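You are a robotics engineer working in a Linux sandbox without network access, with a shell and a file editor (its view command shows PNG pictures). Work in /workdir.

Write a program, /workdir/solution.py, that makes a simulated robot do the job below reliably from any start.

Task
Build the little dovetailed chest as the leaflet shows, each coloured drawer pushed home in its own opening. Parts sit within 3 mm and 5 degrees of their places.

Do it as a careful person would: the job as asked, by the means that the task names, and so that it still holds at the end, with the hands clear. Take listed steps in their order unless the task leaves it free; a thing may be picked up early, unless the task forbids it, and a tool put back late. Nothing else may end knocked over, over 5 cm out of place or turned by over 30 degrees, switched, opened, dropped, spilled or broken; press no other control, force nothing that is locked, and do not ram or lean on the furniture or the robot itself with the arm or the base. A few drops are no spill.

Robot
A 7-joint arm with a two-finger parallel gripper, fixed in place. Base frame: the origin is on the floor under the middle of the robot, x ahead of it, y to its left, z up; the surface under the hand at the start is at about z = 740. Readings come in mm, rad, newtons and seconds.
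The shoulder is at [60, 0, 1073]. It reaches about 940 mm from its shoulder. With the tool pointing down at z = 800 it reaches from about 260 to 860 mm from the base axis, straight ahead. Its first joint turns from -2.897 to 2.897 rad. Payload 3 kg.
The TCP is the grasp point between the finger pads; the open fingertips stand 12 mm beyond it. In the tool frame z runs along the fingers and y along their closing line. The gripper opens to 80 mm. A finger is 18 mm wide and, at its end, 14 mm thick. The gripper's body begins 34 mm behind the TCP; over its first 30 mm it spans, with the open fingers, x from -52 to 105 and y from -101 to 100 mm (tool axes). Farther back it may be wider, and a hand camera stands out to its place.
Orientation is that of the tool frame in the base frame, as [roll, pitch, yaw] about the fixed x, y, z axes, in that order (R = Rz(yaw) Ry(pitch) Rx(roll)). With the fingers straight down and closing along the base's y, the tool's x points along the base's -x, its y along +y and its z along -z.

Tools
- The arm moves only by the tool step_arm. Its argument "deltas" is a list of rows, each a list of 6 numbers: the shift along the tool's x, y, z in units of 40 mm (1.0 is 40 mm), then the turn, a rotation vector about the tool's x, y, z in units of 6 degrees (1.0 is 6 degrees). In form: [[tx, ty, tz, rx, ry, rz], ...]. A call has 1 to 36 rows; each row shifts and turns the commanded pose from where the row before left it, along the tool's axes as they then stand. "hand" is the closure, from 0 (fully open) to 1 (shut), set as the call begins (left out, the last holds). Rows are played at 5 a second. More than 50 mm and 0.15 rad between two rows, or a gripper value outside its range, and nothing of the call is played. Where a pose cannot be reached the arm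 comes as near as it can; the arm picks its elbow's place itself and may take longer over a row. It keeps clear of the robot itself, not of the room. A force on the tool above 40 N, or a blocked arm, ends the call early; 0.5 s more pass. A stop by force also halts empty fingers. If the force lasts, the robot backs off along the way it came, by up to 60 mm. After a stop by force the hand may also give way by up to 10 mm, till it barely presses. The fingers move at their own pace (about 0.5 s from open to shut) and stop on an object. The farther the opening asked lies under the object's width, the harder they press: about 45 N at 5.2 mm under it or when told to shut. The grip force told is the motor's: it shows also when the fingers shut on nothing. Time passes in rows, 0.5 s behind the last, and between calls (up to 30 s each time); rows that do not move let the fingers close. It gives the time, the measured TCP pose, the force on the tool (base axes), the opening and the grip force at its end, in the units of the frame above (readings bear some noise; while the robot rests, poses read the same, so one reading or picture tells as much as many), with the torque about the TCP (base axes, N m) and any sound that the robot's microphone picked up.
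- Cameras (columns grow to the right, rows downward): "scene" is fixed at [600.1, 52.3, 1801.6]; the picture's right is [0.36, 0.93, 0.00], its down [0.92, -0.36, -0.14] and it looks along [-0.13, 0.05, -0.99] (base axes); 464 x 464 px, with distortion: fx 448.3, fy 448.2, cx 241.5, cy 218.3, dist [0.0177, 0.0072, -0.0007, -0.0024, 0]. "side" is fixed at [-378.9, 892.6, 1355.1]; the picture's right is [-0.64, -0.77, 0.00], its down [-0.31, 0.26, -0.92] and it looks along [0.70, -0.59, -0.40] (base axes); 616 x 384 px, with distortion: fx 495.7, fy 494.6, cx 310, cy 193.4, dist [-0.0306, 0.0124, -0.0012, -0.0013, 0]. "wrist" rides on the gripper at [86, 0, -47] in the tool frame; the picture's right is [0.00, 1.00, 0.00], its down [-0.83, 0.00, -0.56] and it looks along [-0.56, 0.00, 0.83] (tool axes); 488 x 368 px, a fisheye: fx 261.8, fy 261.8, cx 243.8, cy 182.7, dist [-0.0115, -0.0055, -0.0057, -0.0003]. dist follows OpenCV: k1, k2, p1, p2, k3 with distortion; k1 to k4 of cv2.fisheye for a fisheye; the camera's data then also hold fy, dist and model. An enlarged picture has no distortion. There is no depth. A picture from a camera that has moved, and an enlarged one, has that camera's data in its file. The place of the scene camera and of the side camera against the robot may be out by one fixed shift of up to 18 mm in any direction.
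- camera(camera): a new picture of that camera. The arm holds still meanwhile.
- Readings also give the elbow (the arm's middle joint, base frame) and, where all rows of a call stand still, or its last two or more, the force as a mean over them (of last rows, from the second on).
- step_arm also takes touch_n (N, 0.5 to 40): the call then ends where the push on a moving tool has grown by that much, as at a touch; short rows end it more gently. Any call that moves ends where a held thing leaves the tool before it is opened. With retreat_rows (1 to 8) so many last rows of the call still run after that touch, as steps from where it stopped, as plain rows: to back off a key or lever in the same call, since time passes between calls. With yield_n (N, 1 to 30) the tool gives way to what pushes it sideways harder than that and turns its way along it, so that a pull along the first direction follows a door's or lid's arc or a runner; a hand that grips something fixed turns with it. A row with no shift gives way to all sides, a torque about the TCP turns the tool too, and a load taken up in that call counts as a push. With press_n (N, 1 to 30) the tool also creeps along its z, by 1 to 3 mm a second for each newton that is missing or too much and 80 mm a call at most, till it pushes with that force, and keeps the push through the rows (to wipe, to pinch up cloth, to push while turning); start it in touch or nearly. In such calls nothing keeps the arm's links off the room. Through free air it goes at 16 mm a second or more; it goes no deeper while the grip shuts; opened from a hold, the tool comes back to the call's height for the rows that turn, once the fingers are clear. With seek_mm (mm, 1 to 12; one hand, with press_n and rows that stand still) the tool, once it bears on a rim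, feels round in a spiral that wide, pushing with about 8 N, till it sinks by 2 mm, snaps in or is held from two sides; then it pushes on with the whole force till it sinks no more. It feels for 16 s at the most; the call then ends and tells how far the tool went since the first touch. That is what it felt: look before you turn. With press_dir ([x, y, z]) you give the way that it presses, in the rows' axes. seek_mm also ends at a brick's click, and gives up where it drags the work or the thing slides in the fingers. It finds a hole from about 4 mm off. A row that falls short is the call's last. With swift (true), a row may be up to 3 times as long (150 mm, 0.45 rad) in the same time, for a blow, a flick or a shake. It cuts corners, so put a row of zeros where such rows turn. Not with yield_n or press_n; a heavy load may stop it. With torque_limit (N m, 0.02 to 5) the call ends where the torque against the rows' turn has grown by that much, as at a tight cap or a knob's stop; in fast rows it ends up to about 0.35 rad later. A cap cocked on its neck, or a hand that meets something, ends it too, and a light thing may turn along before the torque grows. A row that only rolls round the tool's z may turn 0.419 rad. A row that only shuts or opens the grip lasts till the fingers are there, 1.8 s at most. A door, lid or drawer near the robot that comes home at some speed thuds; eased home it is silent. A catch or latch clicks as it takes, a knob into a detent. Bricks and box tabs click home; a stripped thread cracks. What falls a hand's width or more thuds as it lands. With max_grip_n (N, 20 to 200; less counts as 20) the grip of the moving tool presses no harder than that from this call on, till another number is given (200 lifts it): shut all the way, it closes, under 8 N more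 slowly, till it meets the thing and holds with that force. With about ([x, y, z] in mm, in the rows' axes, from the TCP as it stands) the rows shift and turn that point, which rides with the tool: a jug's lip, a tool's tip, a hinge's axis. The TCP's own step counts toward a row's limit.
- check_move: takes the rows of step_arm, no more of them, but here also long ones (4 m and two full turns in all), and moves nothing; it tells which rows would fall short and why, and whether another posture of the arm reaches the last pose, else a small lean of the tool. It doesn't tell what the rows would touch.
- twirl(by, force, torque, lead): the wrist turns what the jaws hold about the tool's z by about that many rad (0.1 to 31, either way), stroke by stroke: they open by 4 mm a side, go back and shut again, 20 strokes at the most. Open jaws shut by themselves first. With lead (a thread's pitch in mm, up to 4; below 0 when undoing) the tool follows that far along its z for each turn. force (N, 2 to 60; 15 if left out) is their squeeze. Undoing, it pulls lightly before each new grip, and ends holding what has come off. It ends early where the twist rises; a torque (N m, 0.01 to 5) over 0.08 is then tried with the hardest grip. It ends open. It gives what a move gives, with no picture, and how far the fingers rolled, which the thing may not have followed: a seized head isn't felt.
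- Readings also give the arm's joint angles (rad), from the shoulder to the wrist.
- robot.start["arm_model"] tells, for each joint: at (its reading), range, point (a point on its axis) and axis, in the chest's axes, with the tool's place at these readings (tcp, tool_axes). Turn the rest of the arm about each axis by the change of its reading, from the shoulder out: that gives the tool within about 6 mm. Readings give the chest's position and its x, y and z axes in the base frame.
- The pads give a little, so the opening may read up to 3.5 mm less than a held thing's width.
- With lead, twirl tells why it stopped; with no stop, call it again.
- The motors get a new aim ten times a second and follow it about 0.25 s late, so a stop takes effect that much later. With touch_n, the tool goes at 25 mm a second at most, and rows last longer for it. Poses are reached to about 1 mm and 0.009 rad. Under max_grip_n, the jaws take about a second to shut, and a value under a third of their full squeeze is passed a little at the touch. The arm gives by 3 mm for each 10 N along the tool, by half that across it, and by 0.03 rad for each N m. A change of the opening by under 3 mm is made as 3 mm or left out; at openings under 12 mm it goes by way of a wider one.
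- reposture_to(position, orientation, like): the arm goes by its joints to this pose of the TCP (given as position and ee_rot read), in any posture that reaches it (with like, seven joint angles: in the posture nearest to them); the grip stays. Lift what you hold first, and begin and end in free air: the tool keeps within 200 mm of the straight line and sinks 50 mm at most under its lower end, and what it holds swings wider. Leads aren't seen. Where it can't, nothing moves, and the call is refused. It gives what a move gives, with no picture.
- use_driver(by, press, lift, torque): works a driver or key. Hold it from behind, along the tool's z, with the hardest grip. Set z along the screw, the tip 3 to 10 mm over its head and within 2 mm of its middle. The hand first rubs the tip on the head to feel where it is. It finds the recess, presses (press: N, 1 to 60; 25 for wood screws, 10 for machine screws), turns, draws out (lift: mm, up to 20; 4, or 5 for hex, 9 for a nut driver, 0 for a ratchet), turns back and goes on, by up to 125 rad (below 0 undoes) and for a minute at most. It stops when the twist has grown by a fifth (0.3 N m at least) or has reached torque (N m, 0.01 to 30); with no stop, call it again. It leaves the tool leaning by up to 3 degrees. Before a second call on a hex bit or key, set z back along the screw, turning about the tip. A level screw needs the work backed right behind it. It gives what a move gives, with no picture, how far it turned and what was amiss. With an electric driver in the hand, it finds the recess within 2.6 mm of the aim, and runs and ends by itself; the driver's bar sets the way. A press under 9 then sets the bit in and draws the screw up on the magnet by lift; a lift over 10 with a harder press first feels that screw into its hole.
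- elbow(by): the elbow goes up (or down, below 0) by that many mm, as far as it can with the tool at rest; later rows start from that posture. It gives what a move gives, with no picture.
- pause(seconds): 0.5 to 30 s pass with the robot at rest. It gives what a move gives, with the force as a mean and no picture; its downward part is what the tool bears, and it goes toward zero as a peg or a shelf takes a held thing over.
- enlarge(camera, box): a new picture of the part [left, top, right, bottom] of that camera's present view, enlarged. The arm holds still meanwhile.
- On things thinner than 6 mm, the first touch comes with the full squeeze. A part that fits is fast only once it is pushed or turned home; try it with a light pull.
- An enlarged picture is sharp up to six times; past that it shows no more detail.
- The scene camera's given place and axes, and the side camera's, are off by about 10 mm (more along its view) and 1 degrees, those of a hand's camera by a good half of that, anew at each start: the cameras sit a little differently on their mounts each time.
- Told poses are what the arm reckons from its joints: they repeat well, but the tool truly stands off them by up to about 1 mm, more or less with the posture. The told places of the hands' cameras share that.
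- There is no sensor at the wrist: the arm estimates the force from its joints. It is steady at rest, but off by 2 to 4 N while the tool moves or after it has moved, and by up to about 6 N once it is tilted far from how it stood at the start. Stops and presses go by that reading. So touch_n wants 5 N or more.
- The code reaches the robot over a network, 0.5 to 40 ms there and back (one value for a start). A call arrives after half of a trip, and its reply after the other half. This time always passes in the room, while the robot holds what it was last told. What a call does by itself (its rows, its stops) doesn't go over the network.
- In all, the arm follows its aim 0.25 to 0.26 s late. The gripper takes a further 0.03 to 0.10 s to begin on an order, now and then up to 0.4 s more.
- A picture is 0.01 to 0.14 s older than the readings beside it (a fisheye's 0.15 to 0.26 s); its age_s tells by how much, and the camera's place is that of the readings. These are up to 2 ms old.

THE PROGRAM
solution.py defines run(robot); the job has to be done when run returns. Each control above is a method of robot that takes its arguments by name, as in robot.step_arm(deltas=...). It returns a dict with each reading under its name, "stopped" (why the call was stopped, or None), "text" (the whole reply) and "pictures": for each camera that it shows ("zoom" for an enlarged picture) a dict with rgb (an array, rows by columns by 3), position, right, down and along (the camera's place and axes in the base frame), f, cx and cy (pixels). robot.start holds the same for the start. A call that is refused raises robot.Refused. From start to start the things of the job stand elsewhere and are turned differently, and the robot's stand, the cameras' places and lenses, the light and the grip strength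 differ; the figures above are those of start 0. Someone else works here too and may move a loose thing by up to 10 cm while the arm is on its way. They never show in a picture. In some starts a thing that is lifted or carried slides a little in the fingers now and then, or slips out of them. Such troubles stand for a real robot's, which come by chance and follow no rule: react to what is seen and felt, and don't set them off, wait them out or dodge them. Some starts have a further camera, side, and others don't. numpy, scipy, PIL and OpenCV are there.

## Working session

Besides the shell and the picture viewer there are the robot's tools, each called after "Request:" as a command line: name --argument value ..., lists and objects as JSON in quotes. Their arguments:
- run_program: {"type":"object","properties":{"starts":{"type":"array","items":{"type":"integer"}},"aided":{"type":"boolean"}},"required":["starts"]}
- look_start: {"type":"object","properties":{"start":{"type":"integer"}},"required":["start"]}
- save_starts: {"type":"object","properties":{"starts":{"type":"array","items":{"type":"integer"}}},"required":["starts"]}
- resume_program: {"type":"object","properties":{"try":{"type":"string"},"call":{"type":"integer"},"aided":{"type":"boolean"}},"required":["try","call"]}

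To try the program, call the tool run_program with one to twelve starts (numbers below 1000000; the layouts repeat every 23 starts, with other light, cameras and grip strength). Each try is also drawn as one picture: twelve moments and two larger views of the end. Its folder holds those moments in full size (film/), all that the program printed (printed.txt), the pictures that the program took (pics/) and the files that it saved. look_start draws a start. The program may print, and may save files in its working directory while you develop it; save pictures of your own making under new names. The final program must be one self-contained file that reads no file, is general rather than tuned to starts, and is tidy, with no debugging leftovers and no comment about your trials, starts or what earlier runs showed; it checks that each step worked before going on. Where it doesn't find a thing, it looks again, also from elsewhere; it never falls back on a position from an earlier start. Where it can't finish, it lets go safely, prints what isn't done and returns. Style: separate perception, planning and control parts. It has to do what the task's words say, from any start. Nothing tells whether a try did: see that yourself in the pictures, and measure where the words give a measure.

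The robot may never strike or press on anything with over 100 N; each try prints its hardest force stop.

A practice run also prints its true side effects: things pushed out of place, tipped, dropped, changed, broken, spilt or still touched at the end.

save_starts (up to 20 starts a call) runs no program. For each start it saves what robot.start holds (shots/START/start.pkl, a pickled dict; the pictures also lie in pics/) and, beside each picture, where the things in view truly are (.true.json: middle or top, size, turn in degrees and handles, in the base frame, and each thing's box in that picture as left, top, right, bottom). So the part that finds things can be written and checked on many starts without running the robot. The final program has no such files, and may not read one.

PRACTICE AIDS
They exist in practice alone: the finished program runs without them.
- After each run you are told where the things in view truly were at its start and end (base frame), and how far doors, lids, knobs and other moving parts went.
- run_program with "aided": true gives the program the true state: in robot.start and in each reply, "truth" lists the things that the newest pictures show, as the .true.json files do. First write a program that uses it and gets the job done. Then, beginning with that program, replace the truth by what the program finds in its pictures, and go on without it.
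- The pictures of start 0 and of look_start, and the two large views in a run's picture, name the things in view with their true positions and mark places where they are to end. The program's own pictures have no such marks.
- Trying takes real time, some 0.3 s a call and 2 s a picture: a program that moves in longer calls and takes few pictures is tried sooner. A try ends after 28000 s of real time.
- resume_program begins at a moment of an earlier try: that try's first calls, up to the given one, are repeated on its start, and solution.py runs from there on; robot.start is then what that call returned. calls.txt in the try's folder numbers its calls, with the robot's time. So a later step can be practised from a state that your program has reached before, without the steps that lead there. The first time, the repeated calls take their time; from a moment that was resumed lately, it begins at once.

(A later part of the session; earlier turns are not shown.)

View /workdir/v/ends.png

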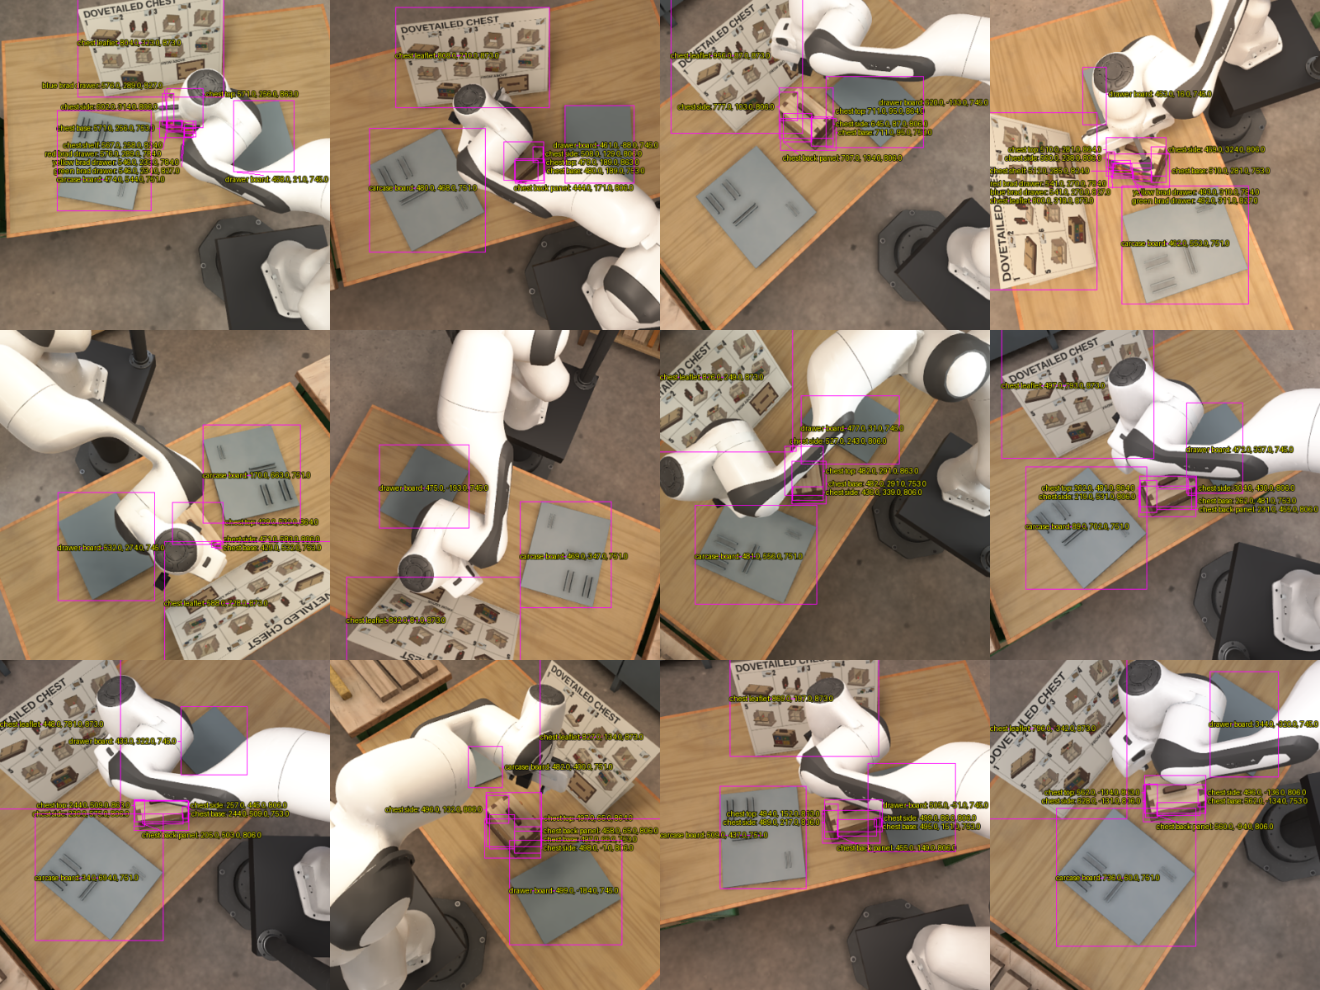

